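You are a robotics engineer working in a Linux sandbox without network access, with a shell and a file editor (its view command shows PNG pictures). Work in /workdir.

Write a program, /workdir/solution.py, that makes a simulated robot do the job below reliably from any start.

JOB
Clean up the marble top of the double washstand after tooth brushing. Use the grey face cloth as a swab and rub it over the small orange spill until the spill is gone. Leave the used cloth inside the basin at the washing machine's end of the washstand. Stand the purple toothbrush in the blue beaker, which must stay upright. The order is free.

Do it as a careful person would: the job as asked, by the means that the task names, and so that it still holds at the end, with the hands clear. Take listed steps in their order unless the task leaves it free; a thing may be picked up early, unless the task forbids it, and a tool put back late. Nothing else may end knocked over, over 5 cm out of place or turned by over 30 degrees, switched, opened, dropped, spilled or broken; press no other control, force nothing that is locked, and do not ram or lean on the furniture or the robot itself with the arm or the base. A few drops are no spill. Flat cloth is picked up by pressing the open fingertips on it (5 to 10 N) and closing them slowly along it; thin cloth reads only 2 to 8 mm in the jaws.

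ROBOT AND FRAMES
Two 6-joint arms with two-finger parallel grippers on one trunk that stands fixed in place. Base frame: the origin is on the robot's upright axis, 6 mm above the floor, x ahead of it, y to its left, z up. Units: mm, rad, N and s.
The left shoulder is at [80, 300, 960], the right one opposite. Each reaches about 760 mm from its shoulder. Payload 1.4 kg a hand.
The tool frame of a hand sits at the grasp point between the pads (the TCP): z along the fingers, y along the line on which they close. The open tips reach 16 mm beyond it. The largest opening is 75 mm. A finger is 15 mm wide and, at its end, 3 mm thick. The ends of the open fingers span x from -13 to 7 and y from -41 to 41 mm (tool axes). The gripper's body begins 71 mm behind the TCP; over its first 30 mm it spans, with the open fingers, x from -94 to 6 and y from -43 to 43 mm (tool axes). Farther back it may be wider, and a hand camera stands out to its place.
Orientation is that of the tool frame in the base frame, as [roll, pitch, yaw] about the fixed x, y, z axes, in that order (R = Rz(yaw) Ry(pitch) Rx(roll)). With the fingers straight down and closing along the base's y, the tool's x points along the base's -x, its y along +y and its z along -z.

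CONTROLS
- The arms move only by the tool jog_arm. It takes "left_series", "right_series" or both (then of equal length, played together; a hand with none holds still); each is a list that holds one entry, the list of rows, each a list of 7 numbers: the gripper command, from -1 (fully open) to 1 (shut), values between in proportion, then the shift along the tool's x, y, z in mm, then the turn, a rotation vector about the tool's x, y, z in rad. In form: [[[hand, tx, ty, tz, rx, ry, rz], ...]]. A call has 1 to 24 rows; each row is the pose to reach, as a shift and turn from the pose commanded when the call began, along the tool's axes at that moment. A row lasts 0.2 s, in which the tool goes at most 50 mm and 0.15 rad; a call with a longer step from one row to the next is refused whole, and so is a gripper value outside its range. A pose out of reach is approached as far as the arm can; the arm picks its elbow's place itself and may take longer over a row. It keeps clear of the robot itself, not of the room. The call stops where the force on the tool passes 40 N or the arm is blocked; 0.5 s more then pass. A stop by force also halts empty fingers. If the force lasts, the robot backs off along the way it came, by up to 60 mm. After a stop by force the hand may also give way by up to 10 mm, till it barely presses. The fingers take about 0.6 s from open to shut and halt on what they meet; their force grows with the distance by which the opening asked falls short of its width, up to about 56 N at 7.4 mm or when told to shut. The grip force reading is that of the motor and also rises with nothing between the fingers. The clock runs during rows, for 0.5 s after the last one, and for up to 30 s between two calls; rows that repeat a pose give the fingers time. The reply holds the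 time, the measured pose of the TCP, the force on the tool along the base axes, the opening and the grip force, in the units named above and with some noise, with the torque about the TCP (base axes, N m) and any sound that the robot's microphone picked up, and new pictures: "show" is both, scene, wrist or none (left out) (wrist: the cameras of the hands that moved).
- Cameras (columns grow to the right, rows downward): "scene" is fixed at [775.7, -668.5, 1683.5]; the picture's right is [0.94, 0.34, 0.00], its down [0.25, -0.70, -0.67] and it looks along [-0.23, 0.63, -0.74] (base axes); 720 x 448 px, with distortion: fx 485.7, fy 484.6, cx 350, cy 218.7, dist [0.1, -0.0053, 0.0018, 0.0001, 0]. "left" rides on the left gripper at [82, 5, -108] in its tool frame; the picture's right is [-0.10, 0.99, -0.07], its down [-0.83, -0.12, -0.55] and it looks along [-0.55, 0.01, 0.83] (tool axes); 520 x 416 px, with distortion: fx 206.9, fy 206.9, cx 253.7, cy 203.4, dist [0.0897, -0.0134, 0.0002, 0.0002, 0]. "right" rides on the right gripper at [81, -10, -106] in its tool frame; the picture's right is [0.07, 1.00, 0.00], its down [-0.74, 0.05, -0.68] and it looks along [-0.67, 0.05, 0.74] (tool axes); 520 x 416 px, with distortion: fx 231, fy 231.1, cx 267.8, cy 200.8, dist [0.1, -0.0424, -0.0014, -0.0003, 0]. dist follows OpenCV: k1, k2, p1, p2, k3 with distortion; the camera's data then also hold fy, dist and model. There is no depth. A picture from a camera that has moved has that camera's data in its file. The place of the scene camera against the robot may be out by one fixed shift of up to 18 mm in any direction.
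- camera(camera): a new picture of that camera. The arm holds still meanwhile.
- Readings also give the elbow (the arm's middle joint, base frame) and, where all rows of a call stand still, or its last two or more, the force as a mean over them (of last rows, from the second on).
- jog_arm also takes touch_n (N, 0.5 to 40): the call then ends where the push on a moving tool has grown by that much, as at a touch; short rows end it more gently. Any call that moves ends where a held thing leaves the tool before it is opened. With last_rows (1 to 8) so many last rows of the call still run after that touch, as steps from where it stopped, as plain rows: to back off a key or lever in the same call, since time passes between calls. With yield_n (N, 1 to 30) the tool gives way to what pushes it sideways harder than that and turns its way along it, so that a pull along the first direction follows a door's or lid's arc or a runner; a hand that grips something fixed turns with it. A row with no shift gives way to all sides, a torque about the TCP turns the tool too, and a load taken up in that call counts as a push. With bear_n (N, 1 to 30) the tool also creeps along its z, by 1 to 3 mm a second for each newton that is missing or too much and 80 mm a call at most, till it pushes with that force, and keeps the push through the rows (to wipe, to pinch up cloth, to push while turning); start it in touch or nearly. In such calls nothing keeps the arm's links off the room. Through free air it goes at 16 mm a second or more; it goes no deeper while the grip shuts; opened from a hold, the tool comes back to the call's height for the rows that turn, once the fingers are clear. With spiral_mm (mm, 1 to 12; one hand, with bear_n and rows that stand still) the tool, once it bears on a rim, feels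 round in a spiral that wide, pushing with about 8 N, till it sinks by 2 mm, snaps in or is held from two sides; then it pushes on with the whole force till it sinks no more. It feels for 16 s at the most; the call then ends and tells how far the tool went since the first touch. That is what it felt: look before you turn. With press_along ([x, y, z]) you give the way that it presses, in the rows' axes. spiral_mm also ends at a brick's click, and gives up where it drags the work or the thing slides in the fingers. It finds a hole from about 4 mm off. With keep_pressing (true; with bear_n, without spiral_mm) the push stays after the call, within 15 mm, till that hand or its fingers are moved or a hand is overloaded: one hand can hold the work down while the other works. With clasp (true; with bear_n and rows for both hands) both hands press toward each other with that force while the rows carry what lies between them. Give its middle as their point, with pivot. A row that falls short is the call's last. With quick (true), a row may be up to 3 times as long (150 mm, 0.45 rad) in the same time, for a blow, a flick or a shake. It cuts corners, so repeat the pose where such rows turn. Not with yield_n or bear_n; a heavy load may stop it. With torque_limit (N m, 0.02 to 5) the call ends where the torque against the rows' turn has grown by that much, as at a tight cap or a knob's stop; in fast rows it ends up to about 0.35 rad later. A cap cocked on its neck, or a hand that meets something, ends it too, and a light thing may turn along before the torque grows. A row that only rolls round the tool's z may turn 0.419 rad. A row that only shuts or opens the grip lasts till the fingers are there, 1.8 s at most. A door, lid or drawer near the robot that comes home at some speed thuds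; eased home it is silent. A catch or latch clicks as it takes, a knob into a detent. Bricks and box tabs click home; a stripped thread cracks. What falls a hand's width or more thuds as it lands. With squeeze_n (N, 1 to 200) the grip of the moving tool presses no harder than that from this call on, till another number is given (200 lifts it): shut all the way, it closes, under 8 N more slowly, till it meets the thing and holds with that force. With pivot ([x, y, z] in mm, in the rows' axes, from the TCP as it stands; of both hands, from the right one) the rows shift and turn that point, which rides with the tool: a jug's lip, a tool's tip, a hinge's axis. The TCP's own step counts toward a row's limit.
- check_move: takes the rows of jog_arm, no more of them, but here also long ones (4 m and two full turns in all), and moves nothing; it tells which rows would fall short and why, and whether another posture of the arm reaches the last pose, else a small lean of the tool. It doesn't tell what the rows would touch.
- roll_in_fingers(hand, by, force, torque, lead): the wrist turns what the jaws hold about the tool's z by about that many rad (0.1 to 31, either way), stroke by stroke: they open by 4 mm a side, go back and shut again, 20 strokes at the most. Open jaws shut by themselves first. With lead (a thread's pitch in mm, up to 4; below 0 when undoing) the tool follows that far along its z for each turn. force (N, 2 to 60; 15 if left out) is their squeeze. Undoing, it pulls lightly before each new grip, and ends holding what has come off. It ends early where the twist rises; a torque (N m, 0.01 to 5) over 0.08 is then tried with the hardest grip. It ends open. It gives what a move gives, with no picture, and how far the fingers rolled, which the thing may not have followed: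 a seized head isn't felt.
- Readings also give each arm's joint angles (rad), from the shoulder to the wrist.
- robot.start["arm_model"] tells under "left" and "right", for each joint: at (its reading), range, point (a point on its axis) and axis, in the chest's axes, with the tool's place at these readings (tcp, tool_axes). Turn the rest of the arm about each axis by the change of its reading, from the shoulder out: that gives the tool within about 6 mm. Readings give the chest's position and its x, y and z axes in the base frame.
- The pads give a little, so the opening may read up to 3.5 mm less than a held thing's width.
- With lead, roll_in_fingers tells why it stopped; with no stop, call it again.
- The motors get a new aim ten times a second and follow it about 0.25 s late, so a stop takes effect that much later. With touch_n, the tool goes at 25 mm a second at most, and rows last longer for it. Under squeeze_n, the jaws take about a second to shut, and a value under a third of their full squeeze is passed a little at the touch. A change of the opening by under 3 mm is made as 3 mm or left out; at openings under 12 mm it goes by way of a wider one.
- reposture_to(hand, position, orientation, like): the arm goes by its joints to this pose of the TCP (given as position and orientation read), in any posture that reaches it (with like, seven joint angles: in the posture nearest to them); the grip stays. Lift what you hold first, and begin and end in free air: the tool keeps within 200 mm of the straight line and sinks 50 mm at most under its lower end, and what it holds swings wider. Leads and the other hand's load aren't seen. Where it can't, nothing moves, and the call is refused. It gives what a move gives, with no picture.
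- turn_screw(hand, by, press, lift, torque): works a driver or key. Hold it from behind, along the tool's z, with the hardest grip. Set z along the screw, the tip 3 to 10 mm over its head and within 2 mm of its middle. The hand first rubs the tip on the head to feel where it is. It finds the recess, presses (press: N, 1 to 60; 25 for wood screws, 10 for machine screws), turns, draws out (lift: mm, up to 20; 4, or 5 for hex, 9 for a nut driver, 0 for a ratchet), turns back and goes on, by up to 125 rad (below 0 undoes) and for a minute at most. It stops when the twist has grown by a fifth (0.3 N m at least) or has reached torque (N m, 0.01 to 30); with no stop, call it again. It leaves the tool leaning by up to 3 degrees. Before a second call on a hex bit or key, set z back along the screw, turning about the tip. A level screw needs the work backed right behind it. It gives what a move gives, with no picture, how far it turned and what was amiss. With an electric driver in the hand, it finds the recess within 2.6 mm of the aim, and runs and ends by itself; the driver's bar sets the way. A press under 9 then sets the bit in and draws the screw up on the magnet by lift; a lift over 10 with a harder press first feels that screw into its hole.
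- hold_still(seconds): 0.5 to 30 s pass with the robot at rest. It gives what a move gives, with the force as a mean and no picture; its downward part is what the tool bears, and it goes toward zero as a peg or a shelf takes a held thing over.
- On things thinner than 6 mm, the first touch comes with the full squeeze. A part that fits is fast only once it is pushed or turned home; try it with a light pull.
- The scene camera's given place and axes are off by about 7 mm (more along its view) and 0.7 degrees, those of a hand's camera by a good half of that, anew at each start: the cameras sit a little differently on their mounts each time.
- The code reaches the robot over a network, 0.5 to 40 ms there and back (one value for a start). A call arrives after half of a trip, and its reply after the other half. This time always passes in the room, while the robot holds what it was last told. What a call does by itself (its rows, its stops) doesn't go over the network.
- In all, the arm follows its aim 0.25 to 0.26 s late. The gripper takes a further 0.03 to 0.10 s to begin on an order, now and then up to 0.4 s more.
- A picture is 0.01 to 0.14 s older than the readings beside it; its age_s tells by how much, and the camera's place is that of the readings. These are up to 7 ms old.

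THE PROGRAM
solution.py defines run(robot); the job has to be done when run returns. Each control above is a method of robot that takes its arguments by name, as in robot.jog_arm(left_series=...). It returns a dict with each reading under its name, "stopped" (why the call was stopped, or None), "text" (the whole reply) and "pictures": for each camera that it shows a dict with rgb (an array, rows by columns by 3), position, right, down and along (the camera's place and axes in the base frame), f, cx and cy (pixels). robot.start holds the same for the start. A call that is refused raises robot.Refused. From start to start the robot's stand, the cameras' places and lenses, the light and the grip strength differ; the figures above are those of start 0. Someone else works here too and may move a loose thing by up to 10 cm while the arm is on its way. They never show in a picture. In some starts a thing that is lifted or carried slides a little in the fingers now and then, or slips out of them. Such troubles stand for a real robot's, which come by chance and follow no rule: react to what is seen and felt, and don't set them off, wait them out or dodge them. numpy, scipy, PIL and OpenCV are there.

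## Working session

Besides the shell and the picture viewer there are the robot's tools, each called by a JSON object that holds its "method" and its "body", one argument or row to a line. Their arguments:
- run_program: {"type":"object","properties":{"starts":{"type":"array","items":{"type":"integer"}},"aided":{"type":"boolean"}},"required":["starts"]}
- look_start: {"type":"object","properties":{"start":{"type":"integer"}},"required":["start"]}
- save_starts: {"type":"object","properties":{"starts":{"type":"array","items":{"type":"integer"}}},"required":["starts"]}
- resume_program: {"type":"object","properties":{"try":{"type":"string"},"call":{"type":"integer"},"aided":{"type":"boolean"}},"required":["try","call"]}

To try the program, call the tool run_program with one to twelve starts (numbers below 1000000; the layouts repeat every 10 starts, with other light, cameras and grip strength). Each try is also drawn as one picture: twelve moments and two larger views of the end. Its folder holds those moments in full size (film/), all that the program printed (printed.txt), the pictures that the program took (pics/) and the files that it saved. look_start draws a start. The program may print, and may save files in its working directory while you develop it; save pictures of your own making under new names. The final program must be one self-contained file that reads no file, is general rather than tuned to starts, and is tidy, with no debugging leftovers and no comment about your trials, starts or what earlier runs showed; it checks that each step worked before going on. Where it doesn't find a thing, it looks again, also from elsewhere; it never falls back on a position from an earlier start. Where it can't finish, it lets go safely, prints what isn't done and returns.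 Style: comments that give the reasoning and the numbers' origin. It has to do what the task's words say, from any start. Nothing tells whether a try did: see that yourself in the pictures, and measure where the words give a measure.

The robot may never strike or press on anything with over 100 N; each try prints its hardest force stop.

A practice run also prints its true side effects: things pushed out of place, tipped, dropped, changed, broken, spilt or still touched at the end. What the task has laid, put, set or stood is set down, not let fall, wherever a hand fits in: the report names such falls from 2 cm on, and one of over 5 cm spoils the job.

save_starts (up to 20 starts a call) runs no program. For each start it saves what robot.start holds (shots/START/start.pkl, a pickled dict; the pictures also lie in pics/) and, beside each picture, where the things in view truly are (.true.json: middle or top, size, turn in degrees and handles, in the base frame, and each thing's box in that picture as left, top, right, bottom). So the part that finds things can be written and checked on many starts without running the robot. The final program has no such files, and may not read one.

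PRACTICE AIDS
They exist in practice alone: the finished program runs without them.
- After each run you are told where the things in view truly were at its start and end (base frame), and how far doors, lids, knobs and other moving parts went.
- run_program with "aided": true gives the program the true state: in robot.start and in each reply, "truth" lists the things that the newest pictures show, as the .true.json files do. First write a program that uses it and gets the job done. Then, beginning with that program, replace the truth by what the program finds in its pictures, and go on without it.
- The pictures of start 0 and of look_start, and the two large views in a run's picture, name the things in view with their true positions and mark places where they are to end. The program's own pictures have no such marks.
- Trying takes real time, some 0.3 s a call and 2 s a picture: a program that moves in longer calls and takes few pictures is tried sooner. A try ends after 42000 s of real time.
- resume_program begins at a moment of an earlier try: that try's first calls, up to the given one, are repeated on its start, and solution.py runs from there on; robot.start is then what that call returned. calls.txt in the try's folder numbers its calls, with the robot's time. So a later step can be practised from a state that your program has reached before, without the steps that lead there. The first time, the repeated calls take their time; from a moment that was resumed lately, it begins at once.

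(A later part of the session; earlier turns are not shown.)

{"method": "run_program", "body": {
  "starts": [21,23,26,27,33,36]
}}

```text
start 21: the program ran to its end; ended at 53 s after 50 calls; force stops 0; side effects: none; picture: runs/011_start21/film.png
truly, at the start (base frame, mm): grey face cloth middle [377.0, -242.0, 876.0], its own corners [[332.0, -180.0, 838.0], [335.0, -310.0, 837.0], [447.0, -299.0, 885.0], [436.0, -170.0, 886.0]], 75% lying open; right basin top [589.0, -229.0, 753.0], turned -86.0 degrees; toothbrush middle [339.0, 228.0, 882.0], turned -79.0 degrees; rinsing beaker middle [671.0, 153.0, 926.0], turned -80.0 degrees; right basin stopper middle [609.0, -228.0, 765.0], slid to 15.0 (shut 0.0, open 15.0); left basin stopper middle [551.0, 540.0, 765.0], slid to 15.0 (shut 0.0, open 15.0)
truly, at the end (base frame, mm): grey face cloth middle [377.0, -242.0, 876.0], its own corners [[332.0, -180.0, 838.0], [335.0, -310.0, 837.0], [447.0, -299.0, 885.0], [436.0, -170.0, 886.0]], 75% lying open; right basin top [589.0, -229.0, 753.0], turned -86.0 degrees; toothbrush middle [647.0, 153.0, 957.0], turned -180.0 degrees; rinsing beaker middle [671.0, 153.0, 926.0], turned -81.0 degrees; right basin tap lever middle [742.0, -239.0, 1014.0], turned to -0.0 degrees (shut 0.0, open 28.0); right basin stopper middle [609.0, -228.0, 765.0], slid to 15.0 (shut 0.0, open 15.0); right basin tap head middle [793.0, -214.0, 1005.0], turned to 22.0 degrees (shut -60.0, open 60.0); right basin plug rod middle [829.0, -211.0, 941.0], slid to -0.0 (shut 0.0, open 35.0); top vanity drawer middle [501.0, 145.0, 759.0], slid to 0.0 (shut 0.0, open 336.0); spare pop-up basin plug middle [902.0, -347.0, 890.0], turned 20.0 degrees
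truly, parts that move: right basin stopper slides from 0 (shut) to 15 (open) mm: 15 at the start, 15 to 15 on the way, 15 at the end; left basin stopper slides from 0 (shut) to 15 (open) mm: 15 at the start, 15 to 15 on the way, 15 at the end; top vanity drawer slides from 0 (shut) to 336 (open) mm: 0 at the start, 0 to 0 on the way, 0 at the end; right basin tap lever turns from 0 (shut) to 28 (open) degrees: -0 at the start, -0 to -0 on the way, -0 at the end; second vanity drawer slides from 0 (shut) to 336 (open) mm: 0 at the start, 0 to 0 on the way, 0 at the end; lavender soap pump slides from 0 (shut) to 12 (open) mm: -0 at the start, -0 to -0 on the way, -0 at the end; right basin tap head turns from -60 (shut) to 60 (open) degrees: 22 at the start, 22 to 22 on the way, 22 at the end; left basin tap head turns from -60 (shut) to 60 (open) degrees: 58 at the start, 58 to 58 on the way, 58 at the end
Trouble: the basin's drain is not to be seen.
CRASH
Traceback (most recent call last):
  File "solution.py", line 1139, in run
    try: _run(px)
         ~~~~^^^^
  File "solution.py", line 1072, in run
    if not achieve(cloth.wipe, cloth.wiped, 10):
           ~~~~~~~^^^^^^^^^^^^^^^^^^^^^^^^^^^^^
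  File "solution.py", line 1064, in achieve
    attempt(work)
    ~~~~~~~^^^^^^
  File "solution.py", line 1057, in attempt
    return action(*arguments)
  File "solution.py", line 1117, in g
    try: r = f(*a, **k)
             ~^^^^^^^^^
  File "solution.py", line 985, in wipe
    self.pick_up()
    ~~~~~~~~~~~~^^
  File "solution.py", line 1117, in g
    try: r = f(*a, **k)
             ~^^^^^^^^^
  File "solution.py", line 954, in pick_up
    cloth = seen(self.sight_cloth(body.look(arm, cloth, 260), body.top), "cloth")
                                  ~~~~~~~~~^^^^^^^^^^^^^^^^^
  File "solution.py", line 668, in look
    goal = arm.viewpoint(target, distance, self.top + CLEARANCE, self.other(arm))
  File "solution.py", line 558, in viewpoint
    return self.choose(filter(free, poses))
           ~~~~~~~~~~~^^^^^^^^^^^^^^^^^^^^^
  File "solution.py", line 533, in choose
    for pose in poses:
                ^^^^^
  File "solution.py", line 556, in <genexpr>
    for axes in (attitude(self.heading(target), lean)
                ^^^^^^^^^^^^^^^^^^^^^^^^^^^^^^^^^^^^^
  File "solution.py", line 556, in <genexpr>
    for axes in (attitude(self.heading(target), lean)
                          ~~~~~~~~~~~~^^^^^^^^
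  File "solution.py", line 525, in heading
    return heading_of(point - self.linkage.turret)
                      ~~~~~~^~~~~~~~~~~~~~~~~~~~~
ValueError: setting an array element with a sequence. The requested array has an inhomogeneous shape after 2 dimensions. The detected shape was (2, 3) + inhomogeneous part.

start 23: the program ran to its end; ended at 99 s after 85 calls; force stops 0; side effects: none; picture: runs/011_start23/film.png
truly, at the start (base frame, mm): grey face cloth middle [388.0, -477.0, 877.0], its own corners [[353.0, -410.0, 839.0], [337.0, -539.0, 838.0], [449.0, -544.0, 886.0], [457.0, -415.0, 886.0]], 75% lying open; right basin top [600.0, -496.0, 753.0], turned -94.0 degrees; toothbrush middle [427.0, 29.0, 882.0], turned -85.0 degrees; rinsing beaker middle [724.0, -119.0, 927.0], turned -111.0 degrees; top vanity drawer middle [568.0, -114.0, 760.0], slid to 0.0 (shut 0.0, open 336.0); left basin stopper middle [676.0, 270.0, 766.0], slid to 15.0 (shut 0.0, open 15.0); right basin stopper middle [620.0, -498.0, 766.0], slid to 15.0 (shut 0.0, open 15.0); second vanity drawer middle [558.0, -113.0, 577.0], slid to 0.0 (shut 0.0, open 336.0)
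truly, at the end (base frame, mm): grey face cloth middle [388.0, -477.0, 877.0], its own corners [[353.0, -410.0, 839.0], [337.0, -539.0, 838.0], [449.0, -544.0, 886.0], [457.0, -415.0, 886.0]], 75% lying open; right basin top [600.0, -496.0, 753.0], turned -94.0 degrees; toothbrush middle [703.0, -115.0, 960.0], turned -179.0 degrees; rinsing beaker middle [724.0, -120.0, 927.0], turned -112.0 degrees; right basin tap lever middle [750.0, -529.0, 1015.0], turned to -0.0 degrees (shut 0.0, open 28.0); right basin stopper middle [620.0, -498.0, 766.0], slid to 15.0 (shut 0.0, open 15.0); right basin tap head middle [803.0, -511.0, 1005.0], turned to 22.0 degrees (shut -60.0, open 60.0); right basin plug rod middle [839.0, -514.0, 941.0], slid to -0.0 (shut 0.0, open 35.0); top vanity drawer middle [568.0, -114.0, 760.0], slid to 0.0 (shut 0.0, open 336.0)
truly, parts that move: top vanity drawer slides from 0 (shut) to 336 (open) mm: 0 at the start, 0 to 0 on the way, 0 at the end; left basin stopper slides from 0 (shut) to 15 (open) mm: 15 at the start, 15 to 15 on the way, 15 at the end; right basin stopper slides from 0 (shut) to 15 (open) mm: 15 at the start, 15 to 15 on the way, 15 at the end; second vanity drawer slides from 0 (shut) to 336 (open) mm: 0 at the start, 0 to 0 on the way, 0 at the end; left basin tap lever turns from 0 (shut) to 28 (open) degrees: -0 at the start, -0 to -0 on the way, -0 at the end; lavender soap pump slides from 0 (shut) to 12 (open) mm: -0 at the start, -0 to -0 on the way, -0 at the end; right basin tap lever turns from 0 (shut) to 28 (open) degrees: -0 at the start, -0 to -0 on the way, -0 at the end; right basin tap head turns from -60 (shut) to 60 (open) degrees: 22 at the start, 22 to 22 on the way, 22 at the end
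Trouble: stopped in row 5 (right hand): the held thing left the tool; the commanded pose is now the measured one.
CRASH
Traceback (most recent call last):
  File "solution.py", line 1139, in run
    try: _run(px)
         ~~~~^^^^
  File "solution.py", line 1072, in run
    if not achieve(cloth.wipe, cloth.wiped, 10):
           ~~~~~~~^^^^^^^^^^^^^^^^^^^^^^^^^^^^^
  File "solution.py", line 1064, in achieve
    attempt(work)
    ~~~~~~~^^^^^^
  File "solution.py", line 1057, in attempt
    return action(*arguments)
  File "solution.py", line 1117, in g
    try: r = f(*a, **k)
             ~^^^^^^^^^
  File "solution.py", line 985, in wipe
    self.pick_up()
    ~~~~~~~~~~~~^^
  File "solution.py", line 1117, in g
    try: r = f(*a, **k)
             ~^^^^^^^^^
  File "solution.py", line 954, in pick_up
    cloth = seen(self.sight_cloth(body.look(arm, cloth, 260), body.top), "cloth")
                                  ~~~~~~~~~^^^^^^^^^^^^^^^^^
  File "solution.py", line 668, in look
    goal = arm.viewpoint(target, distance, self.top + CLEARANCE, self.other(arm))
  File "solution.py", line 558, in viewpoint
    return self.choose(filter(free, poses))
           ~~~~~~~~~~~^^^^^^^^^^^^^^^^^^^^^
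  File "solution.py", line 533, in choose
    for pose in poses:
                ^^^^^
  File "solution.py", line 556, in <genexpr>
    for axes in (attitude(self.heading(target), lean)
                ^^^^^^^^^^^^^^^^^^^^^^^^^^^^^^^^^^^^^
  File "solution.py", line 556, in <genexpr>
    for axes in (attitude(self.heading(target), lean)
                          ~~~~~~~~~~~~^^^^^^^^
  File "solution.py", line 525, in heading
    return heading_of(point - self.linkage.turret)
                      ~~~~~~^~~~~~~~~~~~~~~~~~~~~
ValueError: setting an array element with a sequence. The requested array has an inhomogeneous shape after 2 dimensions. The detected shape was (2, 3) + inhomogeneous part.

start 26: the program ran to its end; ended at 60 s after 49 calls; force stops 0; side effects: none; picture: runs/011_start26/film.png
truly, at the start (base frame, mm): grey face cloth middle [386.0, -587.0, 895.0], its own corners [[399.0, -575.0, 890.0], [370.0, -653.0, 878.0], [361.0, -625.0, 876.0], [442.0, -551.0, 883.0]], 39% lying open; right basin top [593.0, -584.0, 753.0], turned -90.0 degrees; toothbrush middle [385.0, -71.0, 882.0], turned -90.0 degrees; rinsing beaker middle [705.0, -189.0, 926.0], turned -89.0 degrees; top vanity drawer middle [535.0, -204.0, 760.0], slid to 0.0 (shut 0.0, open 336.0); left basin stopper middle [617.0, 186.0, 765.0], slid to 15.0 (shut 0.0, open 15.0); second vanity drawer middle [525.0, -204.0, 576.0], slid to 0.0 (shut 0.0, open 336.0); nail lamp sixty seconds button middle [501.0, 659.0, 972.0], slid to -0.0 (shut 0.0, open 3.0); right basin stopper middle [613.0, -584.0, 765.0], slid to 15.0 (shut 0.0, open 15.0)
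truly, at the end (base frame, mm): grey face cloth middle [386.0, -587.0, 895.0], its own corners [[399.0, -575.0, 890.0], [370.0, -653.0, 878.0], [361.0, -625.0, 876.0], [442.0, -551.0, 883.0]], 39% lying open; right basin top [593.0, -584.0, 753.0], turned -90.0 degrees; toothbrush middle [682.0, -190.0, 957.0], turned -177.0 degrees; rinsing beaker middle [706.0, -189.0, 926.0], turned -89.0 degrees; right basin tap lever middle [744.0, -606.0, 1014.0], turned to -0.0 degrees (shut 0.0, open 28.0); right basin stopper middle [613.0, -584.0, 765.0], slid to 15.0 (shut 0.0, open 15.0); right basin tap head middle [797.0, -585.0, 1005.0], turned to 22.0 degrees (shut -60.0, open 60.0); right basin plug rod middle [833.0, -585.0, 941.0], slid to -0.0 (shut 0.0, open 35.0); top vanity drawer middle [535.0, -204.0, 760.0], slid to 0.0 (shut 0.0, open 336.0); nail lamp sixty seconds button middle [501.0, 659.0, 972.0], slid to -0.0 (shut 0.0, open 3.0); nail lamp thirty seconds button middle [502.0, 709.0, 972.0], slid to -0.0 (shut 0.0, open 3.0)
truly, parts that move: top vanity drawer slides from 0 (shut) to 336 (open) mm: 0 at the start, 0 to 0 on the way, 0 at the end; left basin stopper slides from 0 (shut) to 15 (open) mm: 15 at the start, 15 to 15 on the way, 15 at the end; second vanity drawer slides from 0 (shut) to 336 (open) mm: 0 at the start, 0 to 0 on the way, 0 at the end; nail lamp sixty seconds button slides from 0 (shut) to 3 (open) mm: -0 at the start, -0 to -0 on the way, -0 at the end; right basin stopper slides from 0 (shut) to 15 (open) mm: 15 at the start, 15 to 15 on the way, 15 at the end; nail lamp thirty seconds button slides from 0 (shut) to 3 (open) mm: -0 at the start, -0 to -0 on the way, -0 at the end; left basin tap lever turns from 0 (shut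) to 28 (open) degrees: -0 at the start, -0 to -0 on the way, -0 at the end; lavender soap pump slides from 0 (shut) to 12 (open) mm: -0 at the start, -0 to -0 on the way, -0 at the end
CRASH
Traceback (most recent call last):
  File "solution.py", line 1139, in run
    try: _run(px)
         ~~~~^^^^
  File "solution.py", line 1072, in run
    if not achieve(cloth.wipe, cloth.wiped, 10):
           ~~~~~~~^^^^^^^^^^^^^^^^^^^^^^^^^^^^^
  File "solution.py", line 1064, in achieve
    attempt(work)
    ~~~~~~~^^^^^^
  File "solution.py", line 1057, in attempt
    return action(*arguments)
  File "solution.py", line 1117, in g
    try: r = f(*a, **k)
             ~^^^^^^^^^
  File "solution.py", line 985, in wipe
    self.pick_up()
    ~~~~~~~~~~~~^^
  File "solution.py", line 1117, in g
    try: r = f(*a, **k)
             ~^^^^^^^^^
  File "solution.py", line 954, in pick_up
    cloth = seen(self.sight_cloth(body.look(arm, cloth, 260), body.top), "cloth")
                                  ~~~~~~~~~^^^^^^^^^^^^^^^^^
  File "solution.py", line 668, in look
    goal = arm.viewpoint(target, distance, self.top + CLEARANCE, self.other(arm))
  File "solution.py", line 558, in viewpoint
    return self.choose(filter(free, poses))
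           ~~~~~~~~~~~^^^^^^^^^^^^^^^^^^^^^
  File "solution.py", line 533, in choose
    for pose in poses:
                ^^^^^
  File "solution.py", line 556, in <genexpr>
    for axes in (attitude(self.heading(target), lean)
                ^^^^^^^^^^^^^^^^^^^^^^^^^^^^^^^^^^^^^
  File "solution.py", line 556, in <genexpr>
    for axes in (attitude(self.heading(target), lean)
                          ~~~~~~~~~~~~^^^^^^^^
  File "solution.py", line 525, in heading
    return heading_of(point - self.linkage.turret)
                      ~~~~~~^~~~~~~~~~~~~~~~~~~~~
ValueError: setting an array element with a sequence. The requested array has an inhomogeneous shape after 2 dimensions. The detected shape was (2, 3) + inhomogeneous part.

start 27: the program ran to its end; ended at 54 s after 48 calls; force stops 0; side effects: none; picture: runs/011_start27/film.png
truly, at the start (base frame, mm): grey face cloth middle [450.0, -222.0, 860.0], its own corners [[417.0, -153.0, 822.0], [397.0, -282.0, 821.0], [508.0, -291.0, 869.0], [521.0, -162.0, 870.0]], 75% lying open; right basin top [661.0, -248.0, 737.0], turned -96.0 degrees; toothbrush middle [514.0, 272.0, 866.0], turned -81.0 degrees; rinsing beaker middle [795.0, 117.0, 910.0], turned -93.0 degrees; right basin stopper middle [681.0, -251.0, 749.0], slid to 15.0 (shut 0.0, open 15.0); top vanity drawer middle [641.0, 135.0, 743.0], slid to 0.0 (shut 0.0, open 336.0); right basin tap lever middle [810.0, -285.0, 998.0], turned to -0.0 degrees (shut 0.0, open 28.0); second vanity drawer middle [632.0, 136.0, 560.0], slid to 0.0 (shut 0.0, open 336.0)
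truly, at the end (base frame, mm): grey face cloth middle [450.0, -222.0, 860.0], its own corners [[417.0, -153.0, 822.0], [397.0, -282.0, 821.0], [508.0, -291.0, 869.0], [521.0, -162.0, 870.0]], 75% lying open; right basin top [661.0, -248.0, 737.0], turned -96.0 degrees; toothbrush middle [773.0, 124.0, 941.0], turned 162.0 degrees; rinsing beaker middle [796.0, 117.0, 910.0], turned -93.0 degrees; right basin tap lever middle [810.0, -285.0, 998.0], turned to -0.0 degrees (shut 0.0, open 28.0); right basin stopper middle [681.0, -251.0, 749.0], slid to 15.0 (shut 0.0, open 15.0); right basin tap head middle [864.0, -270.0, 989.0], turned to 22.0 degrees (shut -60.0, open 60.0); right basin plug rod middle [900.0, -274.0, 925.0], slid to -0.0 (shut 0.0, open 35.0)
truly, parts that move: right basin stopper slides from 0 (shut) to 15 (open) mm: 15 at the start, 15 to 15 on the way, 15 at the end; top vanity drawer slides from 0 (shut) to 336 (open) mm: 0 at the start, 0 to 0 on the way, 0 at the end; right basin tap lever turns from 0 (shut) to 28 (open) degrees: -0 at the start, -0 to -0 on the way, -0 at the end; second vanity drawer slides from 0 (shut) to 336 (open) mm: 0 at the start, 0 to 0 on the way, 0 at the end; left basin stopper slides from 0 (shut) to 15 (open) mm: 15 at the start, 15 to 15 on the way, 15 at the end; left basin tap lever turns from 0 (shut) to 28 (open) degrees: -0 at the start, -0 to -0 on the way, -0 at the end; lavender soap pump slides from 0 (shut) to 12 (open) mm: -0 at the start, -0 to -0 on the way, -0 at the end; left basin tap head turns from -60 (shut) to 60 (open) degrees: 58 at the start, 58 to 58 on the way, 58 at the end
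CRASH
Traceback (most recent call last):
  File "solution.py", line 1139, in run
    try: _run(px)
         ~~~~^^^^
  File "solution.py", line 1072, in run
    if not achieve(cloth.wipe, cloth.wiped, 10):
           ~~~~~~~^^^^^^^^^^^^^^^^^^^^^^^^^^^^^
  File "solution.py", line 1064, in achieve
    attempt(work)
    ~~~~~~~^^^^^^
  File "solution.py", line 1057, in attempt
    return action(*arguments)
  File "solution.py", line 1117, in g
    try: r = f(*a, **k)
             ~^^^^^^^^^
  File "solution.py", line 985, in wipe
    self.pick_up()
    ~~~~~~~~~~~~^^
  File "solution.py", line 1117, in g
    try: r = f(*a, **k)
             ~^^^^^^^^^
  File "solution.py", line 954, in pick_up
    cloth = seen(self.sight_cloth(body.look(arm, cloth, 260), body.top), "cloth")
                                  ~~~~~~~~~^^^^^^^^^^^^^^^^^
  File "solution.py", line 668, in look
    goal = arm.viewpoint(target, distance, self.top + CLEARANCE, self.other(arm))
  File "solution.py", line 558, in viewpoint
    return self.choose(filter(free, poses))
           ~~~~~~~~~~~^^^^^^^^^^^^^^^^^^^^^
  File "solution.py", line 533, in choose
    for pose in poses:
                ^^^^^
  File "solution.py", line 556, in <genexpr>
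    for axes in (attitude(self.heading(target), lean)
                ^^^^^^^^^^^^^^^^^^^^^^^^^^^^^^^^^^^^^
  File "solution.py", line 556, in <genexpr>
    for axes in (attitude(self.heading(target), lean)
                          ~~~~~~~~~~~~^^^^^^^^
  File "solution.py", line 525, in heading
    return heading_of(point - self.linkage.turret)
                      ~~~~~~^~~~~~~~~~~~~~~~~~~~~
ValueError: setting an array element with a sequence. The requested array has an inhomogeneous shape after 2 dimensions. The detected shape was (2, 3) + inhomogeneous part.

start 33: the program ran to its end; ended at 88 s after 78 calls; force stops 0; side effects: none; picture: runs/011_start33/film.png
truly, at the start (base frame, mm): grey face cloth middle [388.0, -477.0, 877.0], its own corners [[353.0, -410.0, 839.0], [337.0, -539.0, 838.0], [449.0, -544.0, 886.0], [457.0, -415.0, 886.0]], 75% lying open; right basin top [600.0, -496.0, 753.0], turned -94.0 degrees; toothbrush middle [427.0, 29.0, 882.0], turned -85.0 degrees; rinsing beaker middle [724.0, -119.0, 927.0], turned -111.0 degrees; top vanity drawer middle [568.0, -114.0, 760.0], slid to 0.0 (shut 0.0, open 336.0); left basin stopper middle [676.0, 270.0, 766.0], slid to 15.0 (shut 0.0, open 15.0); right basin stopper middle [620.0, -498.0, 766.0], slid to 15.0 (shut 0.0, open 15.0); second vanity drawer middle [558.0, -113.0, 577.0], slid to 0.0 (shut 0.0, open 336.0)
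truly, at the end (base frame, mm): grey face cloth middle [388.0, -477.0, 877.0], its own corners [[353.0, -410.0, 839.0], [337.0, -539.0, 838.0], [449.0, -544.0, 886.0], [457.0, -415.0, 886.0]], 75% lying open; right basin top [600.0, -496.0, 753.0], turned -94.0 degrees; toothbrush middle [713.0, -140.0, 957.0], turned -125.0 degrees; rinsing beaker middle [725.0, -119.0, 927.0], turned -112.0 degrees; right basin tap lever middle [750.0, -529.0, 1015.0], turned to -0.0 degrees (shut 0.0, open 28.0); right basin stopper middle [620.0, -498.0, 766.0], slid to 15.0 (shut 0.0, open 15.0); right basin tap head middle [803.0, -511.0, 1005.0], turned to 22.0 degrees (shut -60.0, open 60.0); right basin plug rod middle [839.0, -514.0, 941.0], slid to -0.0 (shut 0.0, open 35.0); top vanity drawer middle [568.0, -114.0, 760.0], slid to 0.0 (shut 0.0, open 336.0)
truly, parts that move: top vanity drawer slides from 0 (shut) to 336 (open) mm: 0 at the start, 0 to 0 on the way, 0 at the end; left basin stopper slides from 0 (shut) to 15 (open) mm: 15 at the start, 15 to 15 on the way, 15 at the end; right basin stopper slides from 0 (shut) to 15 (open) mm: 15 at the start, 15 to 15 on the way, 15 at the end; second vanity drawer slides from 0 (shut) to 336 (open) mm: 0 at the start, 0 to 0 on the way, 0 at the end; left basin tap lever turns from 0 (shut) to 28 (open) degrees: -0 at the start, -0 to -0 on the way, -0 at the end; lavender soap pump slides from 0 (shut) to 12 (open) mm: -0 at the start, -0 to -0 on the way, -0 at the end; right basin tap lever turns from 0 (shut) to 28 (open) degrees: -0 at the start, -0 to -0 on the way, -0 at the end; left basin tap head turns from -60 (shut) to 60 (open) degrees: 58 at the start, 58 to 58 on the way, 58 at the end
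Trouble: stopped in row 5 (right hand): the held thing left the tool; the commanded pose is now the measured one.
CRASH
Traceback (most recent call last):
  File "solution.py", line 1139, in run
    try: _run(px)
         ~~~~^^^^
  File "solution.py", line 1072, in run
    if not achieve(cloth.wipe, cloth.wiped, 10):
           ~~~~~~~^^^^^^^^^^^^^^^^^^^^^^^^^^^^^
  File "solution.py", line 1064, in achieve
    attempt(work)
    ~~~~~~~^^^^^^
  File "solution.py", line 1057, in attempt
    return action(*arguments)
  File "solution.py", line 1117, in g
    try: r = f(*a, **k)
             ~^^^^^^^^^
  File "solution.py", line 985, in wipe
    self.pick_up()
    ~~~~~~~~~~~~^^
  File "solution.py", line 1117, in g
    try: r = f(*a, **k)
             ~^^^^^^^^^
  File "solution.py", line 954, in pick_up
    cloth = seen(self.sight_cloth(body.look(arm, cloth, 260), body.top), "cloth")
                                  ~~~~~~~~~^^^^^^^^^^^^^^^^^
  File "solution.py", line 668, in look
    goal = arm.viewpoint(target, distance, self.top + CLEARANCE, self.other(arm))
  File "solution.py", line 558, in viewpoint
    return self.choose(filter(free, poses))
           ~~~~~~~~~~~^^^^^^^^^^^^^^^^^^^^^
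  File "solution.py", line 533, in choose
    for pose in poses:
                ^^^^^
  File "solution.py", line 556, in <genexpr>
    for axes in (attitude(self.heading(target), lean)
                ^^^^^^^^^^^^^^^^^^^^^^^^^^^^^^^^^^^^^
  File "solution.py", line 556, in <genexpr>
    for axes in (attitude(self.heading(target), lean)
                          ~~~~~~~~~~~~^^^^^^^^
  File "solution.py", line 525, in heading
    return heading_of(point - self.linkage.turret)
                      ~~~~~~^~~~~~~~~~~~~~~~~~~~~
ValueError: setting an array element with a sequence. The requested array has an inhomogeneous shape after 2 dimensions. The detected shape was (2, 3) + inhomogeneous part.

start 36: the program ran to its end; ended at 59 s after 49 calls; force stops 0; side effects: none; picture: runs/011_start36/film.png
truly, at the start (base frame, mm): grey face cloth middle [386.0, -587.0, 895.0], its own corners [[399.0, -575.0, 890.0], [370.0, -653.0, 878.0], [361.0, -625.0, 876.0], [442.0, -551.0, 883.0]], 39% lying open; right basin top [593.0, -584.0, 753.0], turned -90.0 degrees; toothbrush middle [385.0, -71.0, 882.0], turned -90.0 degrees; rinsing beaker middle [705.0, -189.0, 926.0], turned -89.0 degrees; top vanity drawer middle [535.0, -204.0, 760.0], slid to 0.0 (shut 0.0, open 336.0); left basin stopper middle [617.0, 186.0, 765.0], slid to 15.0 (shut 0.0, open 15.0); second vanity drawer middle [525.0, -204.0, 576.0], slid to 0.0 (shut 0.0, open 336.0); right basin stopper middle [613.0, -584.0, 765.0], slid to 15.0 (shut 0.0, open 15.0)
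truly, at the end (base frame, mm): grey face cloth middle [386.0, -587.0, 895.0], its own corners [[399.0, -575.0, 890.0], [370.0, -653.0, 878.0], [361.0, -625.0, 876.0], [442.0, -551.0, 883.0]], 39% lying open; right basin top [593.0, -584.0, 753.0], turned -90.0 degrees; toothbrush middle [682.0, -192.0, 957.0], turned -172.0 degrees; rinsing beaker middle [705.0, -189.0, 926.0], turned -90.0 degrees; right basin tap lever middle [744.0, -606.0, 1014.0], turned to -0.0 degrees (shut 0.0, open 28.0); right basin stopper middle [613.0, -584.0, 765.0], slid to 15.0 (shut 0.0, open 15.0); right basin tap head middle [797.0, -585.0, 1005.0], turned to 22.0 degrees (shut -60.0, open 60.0); right basin plug rod middle [833.0, -585.0, 941.0], slid to -0.0 (shut 0.0, open 35.0)
truly, parts that move: top vanity drawer slides from 0 (shut) to 336 (open) mm: 0 at the start, 0 to 0 on the way, 0 at the end; left basin stopper slides from 0 (shut) to 15 (open) mm: 15 at the start, 15 to 15 on the way, 15 at the end; second vanity drawer slides from 0 (shut) to 336 (open) mm: 0 at the start, 0 to 0 on the way, 0 at the end; right basin stopper slides from 0 (shut) to 15 (open) mm: 15 at the start, 15 to 15 on the way, 15 at the end; left basin tap lever turns from 0 (shut) to 28 (open) degrees: -0 at the start, -0 to -0 on the way, -0 at the end; nail lamp sixty seconds button slides from 0 (shut) to 3 (open) mm: -0 at the start, -0 to -0 on the way, -0 at the end; lavender soap pump slides from 0 (shut) to 12 (open) mm: -0 at the start, -0 to -0 on the way, -0 at the end; left basin tap head turns from -60 (shut) to 60 (open) degrees: 58 at the start, 58 to 58 on the way, 58 at the end
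CRASH
Traceback (most recent call last):
  File "solution.py", line 1139, in run
    try: _run(px)
         ~~~~^^^^
  File "solution.py", line 1072, in run
    if not achieve(cloth.wipe, cloth.wiped, 10):
           ~~~~~~~^^^^^^^^^^^^^^^^^^^^^^^^^^^^^
  File "solution.py", line 1064, in achieve
    attempt(work)
    ~~~~~~~^^^^^^
  File "solution.py", line 1057, in attempt
    return action(*arguments)
  File "solution.py", line 1117, in g
    try: r = f(*a, **k)
             ~^^^^^^^^^
  File "solution.py", line 985, in wipe
    self.pick_up()
    ~~~~~~~~~~~~^^
  File "solution.py", line 1117, in g
    try: r = f(*a, **k)
             ~^^^^^^^^^
  File "solution.py", line 954, in pick_up
    cloth = seen(self.sight_cloth(body.look(arm, cloth, 260), body.top), "cloth")
                                  ~~~~~~~~~^^^^^^^^^^^^^^^^^
  File "solution.py", line 668, in look
    goal = arm.viewpoint(target, distance, self.top + CLEARANCE, self.other(arm))
  File "solution.py", line 558, in viewpoint
    return self.choose(filter(free, poses))
           ~~~~~~~~~~~^^^^^^^^^^^^^^^^^^^^^
  File "solution.py", line 533, in choose
    for pose in poses:
                ^^^^^
  File "solution.py", line 556, in <genexpr>
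    for axes in (attitude(self.heading(target), lean)
                ^^^^^^^^^^^^^^^^^^^^^^^^^^^^^^^^^^^^^
  File "solution.py", line 556, in <genexpr>
    for axes in (attitude(self.heading(target), lean)
                          ~~~~~~~~~~~~^^^^^^^^
  File "solution.py", line 525, in heading
    return heading_of(point - self.linkage.turret)
                      ~~~~~~^~~~~~~~~~~~~~~~~~~~~
ValueError: setting an array element with a sequence. The requested array has an inhomogeneous shape after 2 dimensions. The detected shape was (2, 3) + inhomogeneous part.
```

```bash
cd /workdir && cat src/a_head.py src/b_see.py
```

```text
"""Clean up the washstand: brush into the beaker, spill wiped off, cloth into the basin.

The brush goes first, because it lies so near the spill that the swab would sweep it
off the top.  The arms are soft and their readings are off by some degrees, so every
fine move is aimed by what a camera sees beside the hand, and every height is felt.
Units are mm, rad and N, in the base frame unless a name or comment says otherwise.
"""
from collections import namedtuple
from contextlib import suppress
from itertools import product

import cv2
import numpy as np
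from scipy.optimize import least_squares
from scipy.spatial.transform import Rotation

# Shapes of the things, measured in pictures.  Sizes may be off by some percent.
HANDLE_LENGTH = 110.0     # the purple part of the brush, from its butt to its neck
HANDLE_RADIUS = 6.0
BRISTLES_AT = 169.0       # from the butt to the middle of the bristles
NECK_AT = 122.0           # from the butt to where a finger clears both handle and head
BEAKER_HEIGHT = 105.0
BEAKER_RADII = (32.0, 39.5)   # at its foot and at its rim
BEAKER_FLOOR = 5.0        # thickness of its bottom
RIM_HEIGHT = 22.0         # a basin's rim over the marble
BASIN_DEPTH = 121.0       # a basin's floor under the marble
DRAIN_RADIUS = 30.0
CLOTH_TINGE = 0.028       # about half of the purple that the cloth's grey has (see Picture)

# Where things are sought: ahead of the robot and within its reach, which leaves out
# their images in the mirror, and at any height that a washstand can have.
SEARCH_X = (270.0, 900.0)
SEARCH_Y = (-850.0, 650.0)
SEARCH_Z = (800.0, 930.0)

TIP = np.array([0.0, 0.0, 16.0])          # the fingertips in the tool frame
HAND_EYE = np.array([82.0, 0.0, -107.0])  # a hand's camera there
FREE_SIGHT = np.array([-0.28, 0.0, 0.96])     # its line of sight 17 degrees off the tips
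FULL_GAP = 75.0
CLEARANCE = 130.0         # fingertips over the marble: a rim, a hanging cloth and some sag

UP = np.array([0.0, 0.0, 1.0])
FLAT = np.array([1.0, 1.0, 0.0])
FINGERS_DOWN = np.diag([-1.0, 1.0, -1.0])

Pose = namedtuple("Pose", "p R")          # place of the TCP, and the tool's axes as columns
Brush = namedtuple("Brush", "butt axis")  # end of the handle, and the way to the head
Cloth = namedtuple("Cloth", "middle shape")   # mean and covariance of the area it covers


class Trouble(Exception):
    """A step did not work; the message says what was seen or felt."""


def unit(v):
    return np.asarray(v, float) / np.linalg.norm(v)


def length(v):
    return np.linalg.norm(v, axis=-1)


def turn(vector):
    return Rotation.from_rotvec(vector).as_matrix()


def turn_between(start, end):
    return Rotation.from_matrix(end @ start.T).as_rotvec()


def level_way(heading):
    return np.array([np.cos(heading), np.sin(heading), 0.0])


def heading_of(way):
    return np.arctan2(way[1], way[0])


def at_height(point, z):
    return np.array([point[0], point[1], z])


def attitude(heading, lean, roll=0.0):
    """Tool axes with the fingers leaning outward from straight down, toward heading."""
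    return Rotation.from_euler("ZYZ", [heading, -lean, roll]).as_matrix() @ FINGERS_DOWN


def shifted(pose, by):
    return Pose(pose.p + by, pose.R)


def tip_at(point, axes):
    return Pose(point - axes @ TIP, axes)


def tip_of(pose):
    return pose.p + pose.R @ TIP


def circle(centre, radius, count=24):
    angles = np.arange(count) * 2 * np.pi / count
    return centre + radius * np.c_[np.cos(angles), np.sin(angles), np.zeros(count)]


def in_search(points):
    x, y = points[..., 0], points[..., 1]
    return (SEARCH_X[0] < x) & (x < SEARCH_X[1]) & (SEARCH_Y[0] < y) & (y < SEARCH_Y[1])


# ------------------------------------------------------------------------------ seeing

class Picture:
    """A picture with its camera's geometry and colour maps that ignore shading.

    purple is log(red * blue) / 2 - log(green) and orange is log(red / blue).  Both are
    0 on marble and ceramic, because the colours are first balanced on these.  balls
    holds the robot as rows of x, y, z and radius, to tell what it hides.
    """

    def __init__(self, data, balls, gain=None):
        self.eye = np.array(data["position"], float)
        self.axes = np.array([data["right"], data["down"], data["along"]], float)
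        self.lens = np.array([[data["f"], 0, data["cx"]],
                              [0, data.get("fy", data["f"]), data["cy"]], [0, 0, 1.0]])
        self.dist = np.array(data.get("dist", np.zeros(5)), float)
        self.balls = balls[length(balls[:, :3] - self.eye) > balls[:, 3] + 10]
        rgb = cv2.GaussianBlur(np.asarray(data["rgb"], np.float32), (0, 0), 0.8)
        self.size = np.array(rgb.shape[1::-1])
        self.gain = self.white_balance(rgb) if gain is None else gain
        # Adding 6 grey levels calms the grain in the dark; clipped pixels have no colour.
        red, green, blue = np.moveaxis(np.log(rgb * self.gain + 6), 2, 0)
        sound = rgb.max(axis=2) < 248
        self.purple = ((red + blue) / 2 - green) * sound
        self.orange = (red - blue) * sound
        self.light = (red + green + blue) / 3
        # Blue is orange's opposite; the purple things are bluish too, and are taken out.
        self.blue = -self.orange - 2 * np.maximum(self.purple, 0)

    def white_balance(self, rgb):
        """Gains that turn the brighter half of the washstand's top grey."""
        pixels = np.mgrid[0:self.size[0]:4, 0:self.size[1]:4].reshape(2, -1).T
        points = self.on_level(pixels, np.mean(SEARCH_Z))
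        # The near 180 mm of the search area may show the floor and the cupboard's doors.
        on_top = in_search(points) & (points[:, 0] > SEARCH_X[0] + 180) & self.shows(points)
        if on_top.sum() > 200:
            pixels = pixels[on_top]
        colours = rgb[pixels[:, 1], pixels[:, 0]] + 1
        colours = colours[colours.max(axis=1) < 248]
        grey = colours.mean(axis=1)
        return np.median((grey[:, None] / colours)[grey >= np.median(grey)], axis=0)

    def pixels(self, points):
        """Where points show; those behind or far beside the lens come out at -1."""
        x, y, depth = np.moveaxis((points - self.eye) @ self.axes.T, -1, 0)
        x, y = x / np.maximum(depth, 1), y / np.maximum(depth, 1)
        k1, k2, p1, p2, k3 = self.dist
        r2 = x * x + y * y
        bend = 1 + r2 * (k1 + r2 * (k2 + r2 * k3))
        bent = np.stack([x * bend + 2 * p1 * x * y + p2 * (r2 + 2 * x * x),
                         y * bend + 2 * p2 * x * y + p1 * (r2 + 2 * y * y)], axis=-1)
        ahead = ((depth > 1) & (r2 < 3))[..., None]
        return np.where(ahead, bent * np.diag(self.lens)[:2] + self.lens[:2, 2], -1.0)

    def rays(self, pixels):
        pixels = np.asarray(pixels, float)
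        plain = cv2.undistortPoints(pixels.reshape(-1, 1, 2).copy(), self.lens, self.dist)
        rays = np.c_[plain[:, 0], np.ones(len(plain))] @ self.axes
        return (rays / length(rays)[:, None]).reshape(pixels.shape[:-1] + (3,))

    def on_level(self, pixels, z):
        rays = self.rays(pixels)
        return self.eye + rays * (z - self.eye[2]) / np.minimum(rays[..., 2:], -1e-3)

    def pixel_size(self, points):
        return (points - self.eye) @ self.axes[2] / self.lens[0, 0]

    def pixel_area(self, points):
        """The area of a level surface that one pixel covers at these points."""
        height = np.abs(self.eye[2] - points[..., 2])
        return self.pixel_size(points) ** 3 * self.lens[0, 0] / np.maximum(height, 1)

    def sample(self, image, points):
        where = self.pixels(points).astype(np.float32)
        values = cv2.remap(image, where.reshape(len(where), -1, 2), None, cv2.INTER_LINEAR)
        return values.reshape(where.shape[:-1])

    def shows(self, points):
        """Whether each point is inside the picture and not behind the robot."""
        where = self.pixels(points)
        inside = np.all((where > 1) & (where < self.size - 2), axis=-1)
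        sight, centres = points - self.eye, self.balls[:, :3] - self.eye
        far = length(sight)[..., None]
        along = (sight / far) @ centres.T
        within = length(centres) ** 2 - along ** 2 < self.balls[:, 3] ** 2
        return inside & ~np.any(within & (along > 0) & (along < far), axis=-1)


def blobs(mask, least):
    """The pixels of each connected patch that has at least so many."""
    count, labels, stats, _ = cv2.connectedComponentsWithStats(mask.astype(np.uint8))
    return [np.argwhere(labels == i)[:, ::-1] for i in range(1, count)
            if stats[i, cv2.CC_STAT_AREA] >= least]


def level_grid(centre, reach, step):
    """A square of points round centre, for a view from above at a known scale."""
    steps = np.arange(-reach, reach + step / 2, step)
    x, y = np.meshgrid(steps, steps, indexing="ij")
    return centre + np.stack([x, y, np.zeros_like(x)], axis=-1)


def best(rated):
    """The thing with the lowest cost among (cost, thing) pairs, or None."""
    return min(rated, key=lambda pair: pair[0])[1] if rated else None


def find_spill(picture, top):
    """The middle of the spill: a compact orange patch with grey marble all round it.

    The wooden floor is as orange, but its patches border on the robot or are far larger.
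    """
    found = []
    for blob in blobs(picture.orange > 0.2, 25):      # the spill has 0.4 to 0.9
        points = picture.on_level(blob, top)
        areas = picture.pixel_area(points)
        middle = np.average(points, axis=0, weights=areas)
        radius = length(points - middle).max()
        if not (in_search(middle) and areas.sum() > 500 and radius < 65):
            continue
        ring = circle(middle, radius + 12)
        marble = picture.shows(ring) & (np.abs(picture.sample(picture.orange, ring)) < 0.12)
        if marble.mean() > 0.7:
            found.append((-areas.sum() * marble.mean(), middle))
    return best(found)


def find_stains(picture, middle):
    """Offsets of what is still orange within 65 mm of middle; None if that is hidden."""
    grid = level_grid(middle, 65, 2)
    grid = grid[length(grid - middle) < 65]
    if not picture.shows(grid).all():
        return None
    orange = picture.sample(picture.orange, grid)
    marble = np.median(orange[length(grid - middle) > 45])
    return grid[orange > marble + 0.06] - middle      # three times the grain


def find_handle(picture, top):
    """Butt and neck end of the lying brush's handle: a thin purple bar with a head."""
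    found = []
    # The handle has 0.25 to 0.6 of purple and the cloth 0.05; reddish wood is orange too.
    for blob in blobs((picture.purple > 0.13) & (picture.orange < 0.05), 30):
        cut_off = blob.min() == 0 or (blob == picture.size - 1).any()
        strength = picture.purple[blob[:, 1], blob[:, 0]]
        points = picture.on_level(blob[strength > 0.5 * np.percentile(strength, 90)],
                                  top + HANDLE_RADIUS)
        middle = points.mean(axis=0)
        if not in_search(middle) or len(points) < 20:
            continue
        axis = np.linalg.svd(points - middle, full_matrices=False)[2][0]
        along = (points - middle) @ axis
        excess = np.ptp(along) / HANDLE_LENGTH - 1
        # A 12 mm bar spreads by 3.5 mm plus blur; the 65 mm soap bottle by about 19 mm.
        spread = np.std((points - middle) @ np.cross(UP, axis))
        if spread > 8 or not (-0.65 if cut_off else -0.3) < excess < 0.3:
            continue
        ends = middle + np.outer([along.min(), along.max()], axis)
        lead = head_evidence(picture, ends[1], axis) - head_evidence(picture, ends[0], -axis)
        if abs(lead) > 0.04:
            found.append((abs(excess), ends if lead > 0 else ends[::-1]))
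    return best(found)


def head_evidence(picture, end, axis):
    """How clearly a pale neck and lilac bristles show beyond this end of a handle."""
    patch = level_grid(end + axis * (BRISTLES_AT - HANDLE_LENGTH) + 5 * UP, 16, 2)
    lilac = np.percentile(picture.sample(picture.purple, patch), 90)
    along, across = np.meshgrid(np.arange(8, 40, 4), np.arange(-14, 15, 2), indexing="ij")
    strip = end + along[..., None] * axis + across[..., None] * np.cross(UP, axis)
    profile = picture.sample(picture.light, strip).mean(axis=0)
    ridge = profile[5:-5].max() - max(profile[:5].min(), profile[-5:].min())
    return min(lilac, 0.15) + 0.3 * np.clip(ridge, 0, 0.3)


def find_brush(picture, top):
    """The lying brush, reckoned from the handle's neck end, next to which the fingers go."""
    ends = find_handle(picture, top)
    if ends is None:
        return None
    axis = unit(ends[1] - ends[0])
    return Brush(ends[1] - HANDLE_LENGTH * axis, axis)


def find_beaker(picture, top):
    """The middle of the rim of an upright beaker, fitted to a blue patch's outline."""
    ways = circle(np.zeros(3), 1.0, 20)[:, :2].T
    shape = np.r_[circle(np.zeros(3), BEAKER_RADII[0], 36),
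                  circle(BEAKER_HEIGHT * UP, BEAKER_RADII[1], 36)]
    found = []
    for blob in blobs(picture.blue > 0.16, 250):
        seed = picture.on_level(blob.mean(axis=0), top + BEAKER_HEIGHT / 2)
        if not in_search(seed):
            continue
        extent, scale = (blob @ ways).max(axis=0), picture.pixel_size(seed)

        def misfit(foot, extent=extent, scale=scale):
            outline = (picture.pixels(foot + shape) @ ways).max(axis=0)
            # The foot is only loosely tied to the top: the camera's pitch may be off.
            return np.r_[(outline - extent) * scale, 0.15 * (foot[2] - top)]

        fit = least_squares(misfit, at_height(seed, top), loss="soft_l1", f_scale=1.5)
        error = np.abs(fit.fun[:-1]).mean()
        if error < 3.0 and abs(fit.x[2] - top) < 90:
            found.append((error, fit.x + BEAKER_HEIGHT * UP))
    return best(found)


def holds_brush(picture, rim):
    """Whether a pale neck cuts into the blue of the beaker's mouth.

    A 6.5 mm neck that reaches a third of the way across covers 4 % of it.
    """
    mouth = level_grid(rim, 30, 1.5)
    mouth = mouth[length(mouth - rim) < 30]
    blue = picture.sample(picture.blue, mouth)
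    return picture.shows(mouth).all() and np.mean(blue < np.percentile(blue, 75) / 2) > 0.04


def cloth_mask(picture, used):
    """The cloth's grey has a purple tinge; once used, it has orange stains.

    Left out are the blurred edges of truly purple things and the grain of black ones.
    """
    purple = cv2.GaussianBlur(picture.purple, (0, 0), 2)
    orange = cv2.GaussianBlur(picture.orange, (0, 0), 2)
    mask = purple + 0.1 * np.maximum(orange - 0.08, 0) > CLOTH_TINGE
    mask &= (orange > -0.17) & (orange < (0.3 if used else 0.1))
    mask &= cv2.dilate(purple * (orange < 0), np.ones((15, 15))) < 0.13
    mask &= picture.light > np.median(picture.light) - 1.2
    return cv2.morphologyEx(mask.astype(np.uint8), cv2.MORPH_OPEN, np.ones((5, 5)))


def find_cloth(picture, level, used):
    """The middle of the cloth, taken to lie at about that level, and its covariance."""
    found = []
    for blob in blobs(cloth_mask(picture, used), 150):
        points = picture.on_level(blob, level)
        keep = picture.shows(points) & in_search(points)
        if keep.mean() < 0.4:
            continue
        areas = picture.pixel_area(points[keep])
        middle = np.average(points[keep], axis=0, weights=areas)
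        spread = np.average(length(points[keep] - middle), weights=areas)
        tinge = np.median(picture.purple[blob[keep, 1], blob[keep, 0]])
        # Spread out it covers 17000 mm2, crumpled as little as a tenth of that.  The
        # lilac soap bottle has twice its tinge.
        if 1500 < areas.sum() < 30000 and spread < 75 and tinge < 0.09:
            shape = np.cov(points[keep].T, aweights=areas)
            found.append((-areas.sum() * (tinge - CLOTH_TINGE), Cloth(middle, shape)))
    return best(found)


def find_drain(picture, top):
    """The drain of the basin at the washing machine's end: a dark disc in smooth ceramic.

    The robot faces the washstand from between its basins, with the machine on its right.
    """
    step = 3.0
    grid = level_grid(np.array([np.mean(SEARCH_X), SEARCH_Y[0] / 2, top - BASIN_DEPTH]),
                      -SEARCH_Y[0] / 2, step)
    light = picture.sample(picture.light, grid)
    radius = length(level_grid(np.zeros(3), 2 * DRAIN_RADIUS, step))

    def mean_over(image, inner, outer):
        band = ((radius >= inner * DRAIN_RADIUS) & (radius <= outer * DRAIN_RADIUS))
        return cv2.filter2D(image.astype(np.float32), -1, band / band.sum())

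    ceramic = mean_over(light, 1.4, 1.9)
    rough = np.sqrt(np.maximum(mean_over(light ** 2, 1.4, 1.9) - ceramic ** 2, 0))
    score = ceramic - mean_over(light, 0.0, 1.0) - 2 * rough
    score[mean_over(picture.shows(grid), 0.0, 1.5) < 0.99] = 0
    # The beaker's inside is a dark disc too, but a blue one.
    score[mean_over(picture.sample(picture.blue, grid), 0.0, 1.5) > 0.1] = 0
    score[~in_search(grid)] = 0
    peak = np.unravel_index(np.argmax(score), score.shape)
    return grid[peak] if score[peak] > 0.2 else None


def match_handle(picture, brush):
    """How well a held brush shows near where it is expected, and where its butt shows.

    A bar like the handle's last 70 mm is shifted across the line of sight, by as much as
    cameras and arm may be off, till it is most purple against its two flanks and against
    the air beyond its end.  The flanks keep it off the broad lilac soap bottle.
    """
    sight, step = unit(brush.butt - picture.eye), 1.5
    across = np.cross(sight, brush.axis)
    shown, across = max(70 * length(across), 15), unit(across)
    offsets = level_grid(np.zeros(3), 132, step)
    grid = brush.butt + offsets[..., :2] @ np.array([np.cross(across, sight), across])
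    purple = picture.sample(np.clip(picture.purple * (picture.orange < 0.05), 0, 0.5), grid)
    x, y, _ = np.moveaxis(level_grid(np.zeros(3), 72, step), 2, 0)
    bar, left, right, end, beyond = (
        cv2.filter2D(purple, -1, part / part.sum())
        for part in ((x > x0) & (x < x1) & (abs(y - y0) < 4) for x0, x1, y0 in (
            (0, shown, 0), (0, shown, 14), (0, shown, -14), (0, 15, 0), (-15, 0, 0))))
    score = np.minimum(bar - np.maximum(left, right), 2 * (end - beyond)) + end - beyond
    score[length(offsets) > 60] = 0
    peak = np.unravel_index(np.argmax(score), score.shape)
    return score[peak], grid[peak]
```

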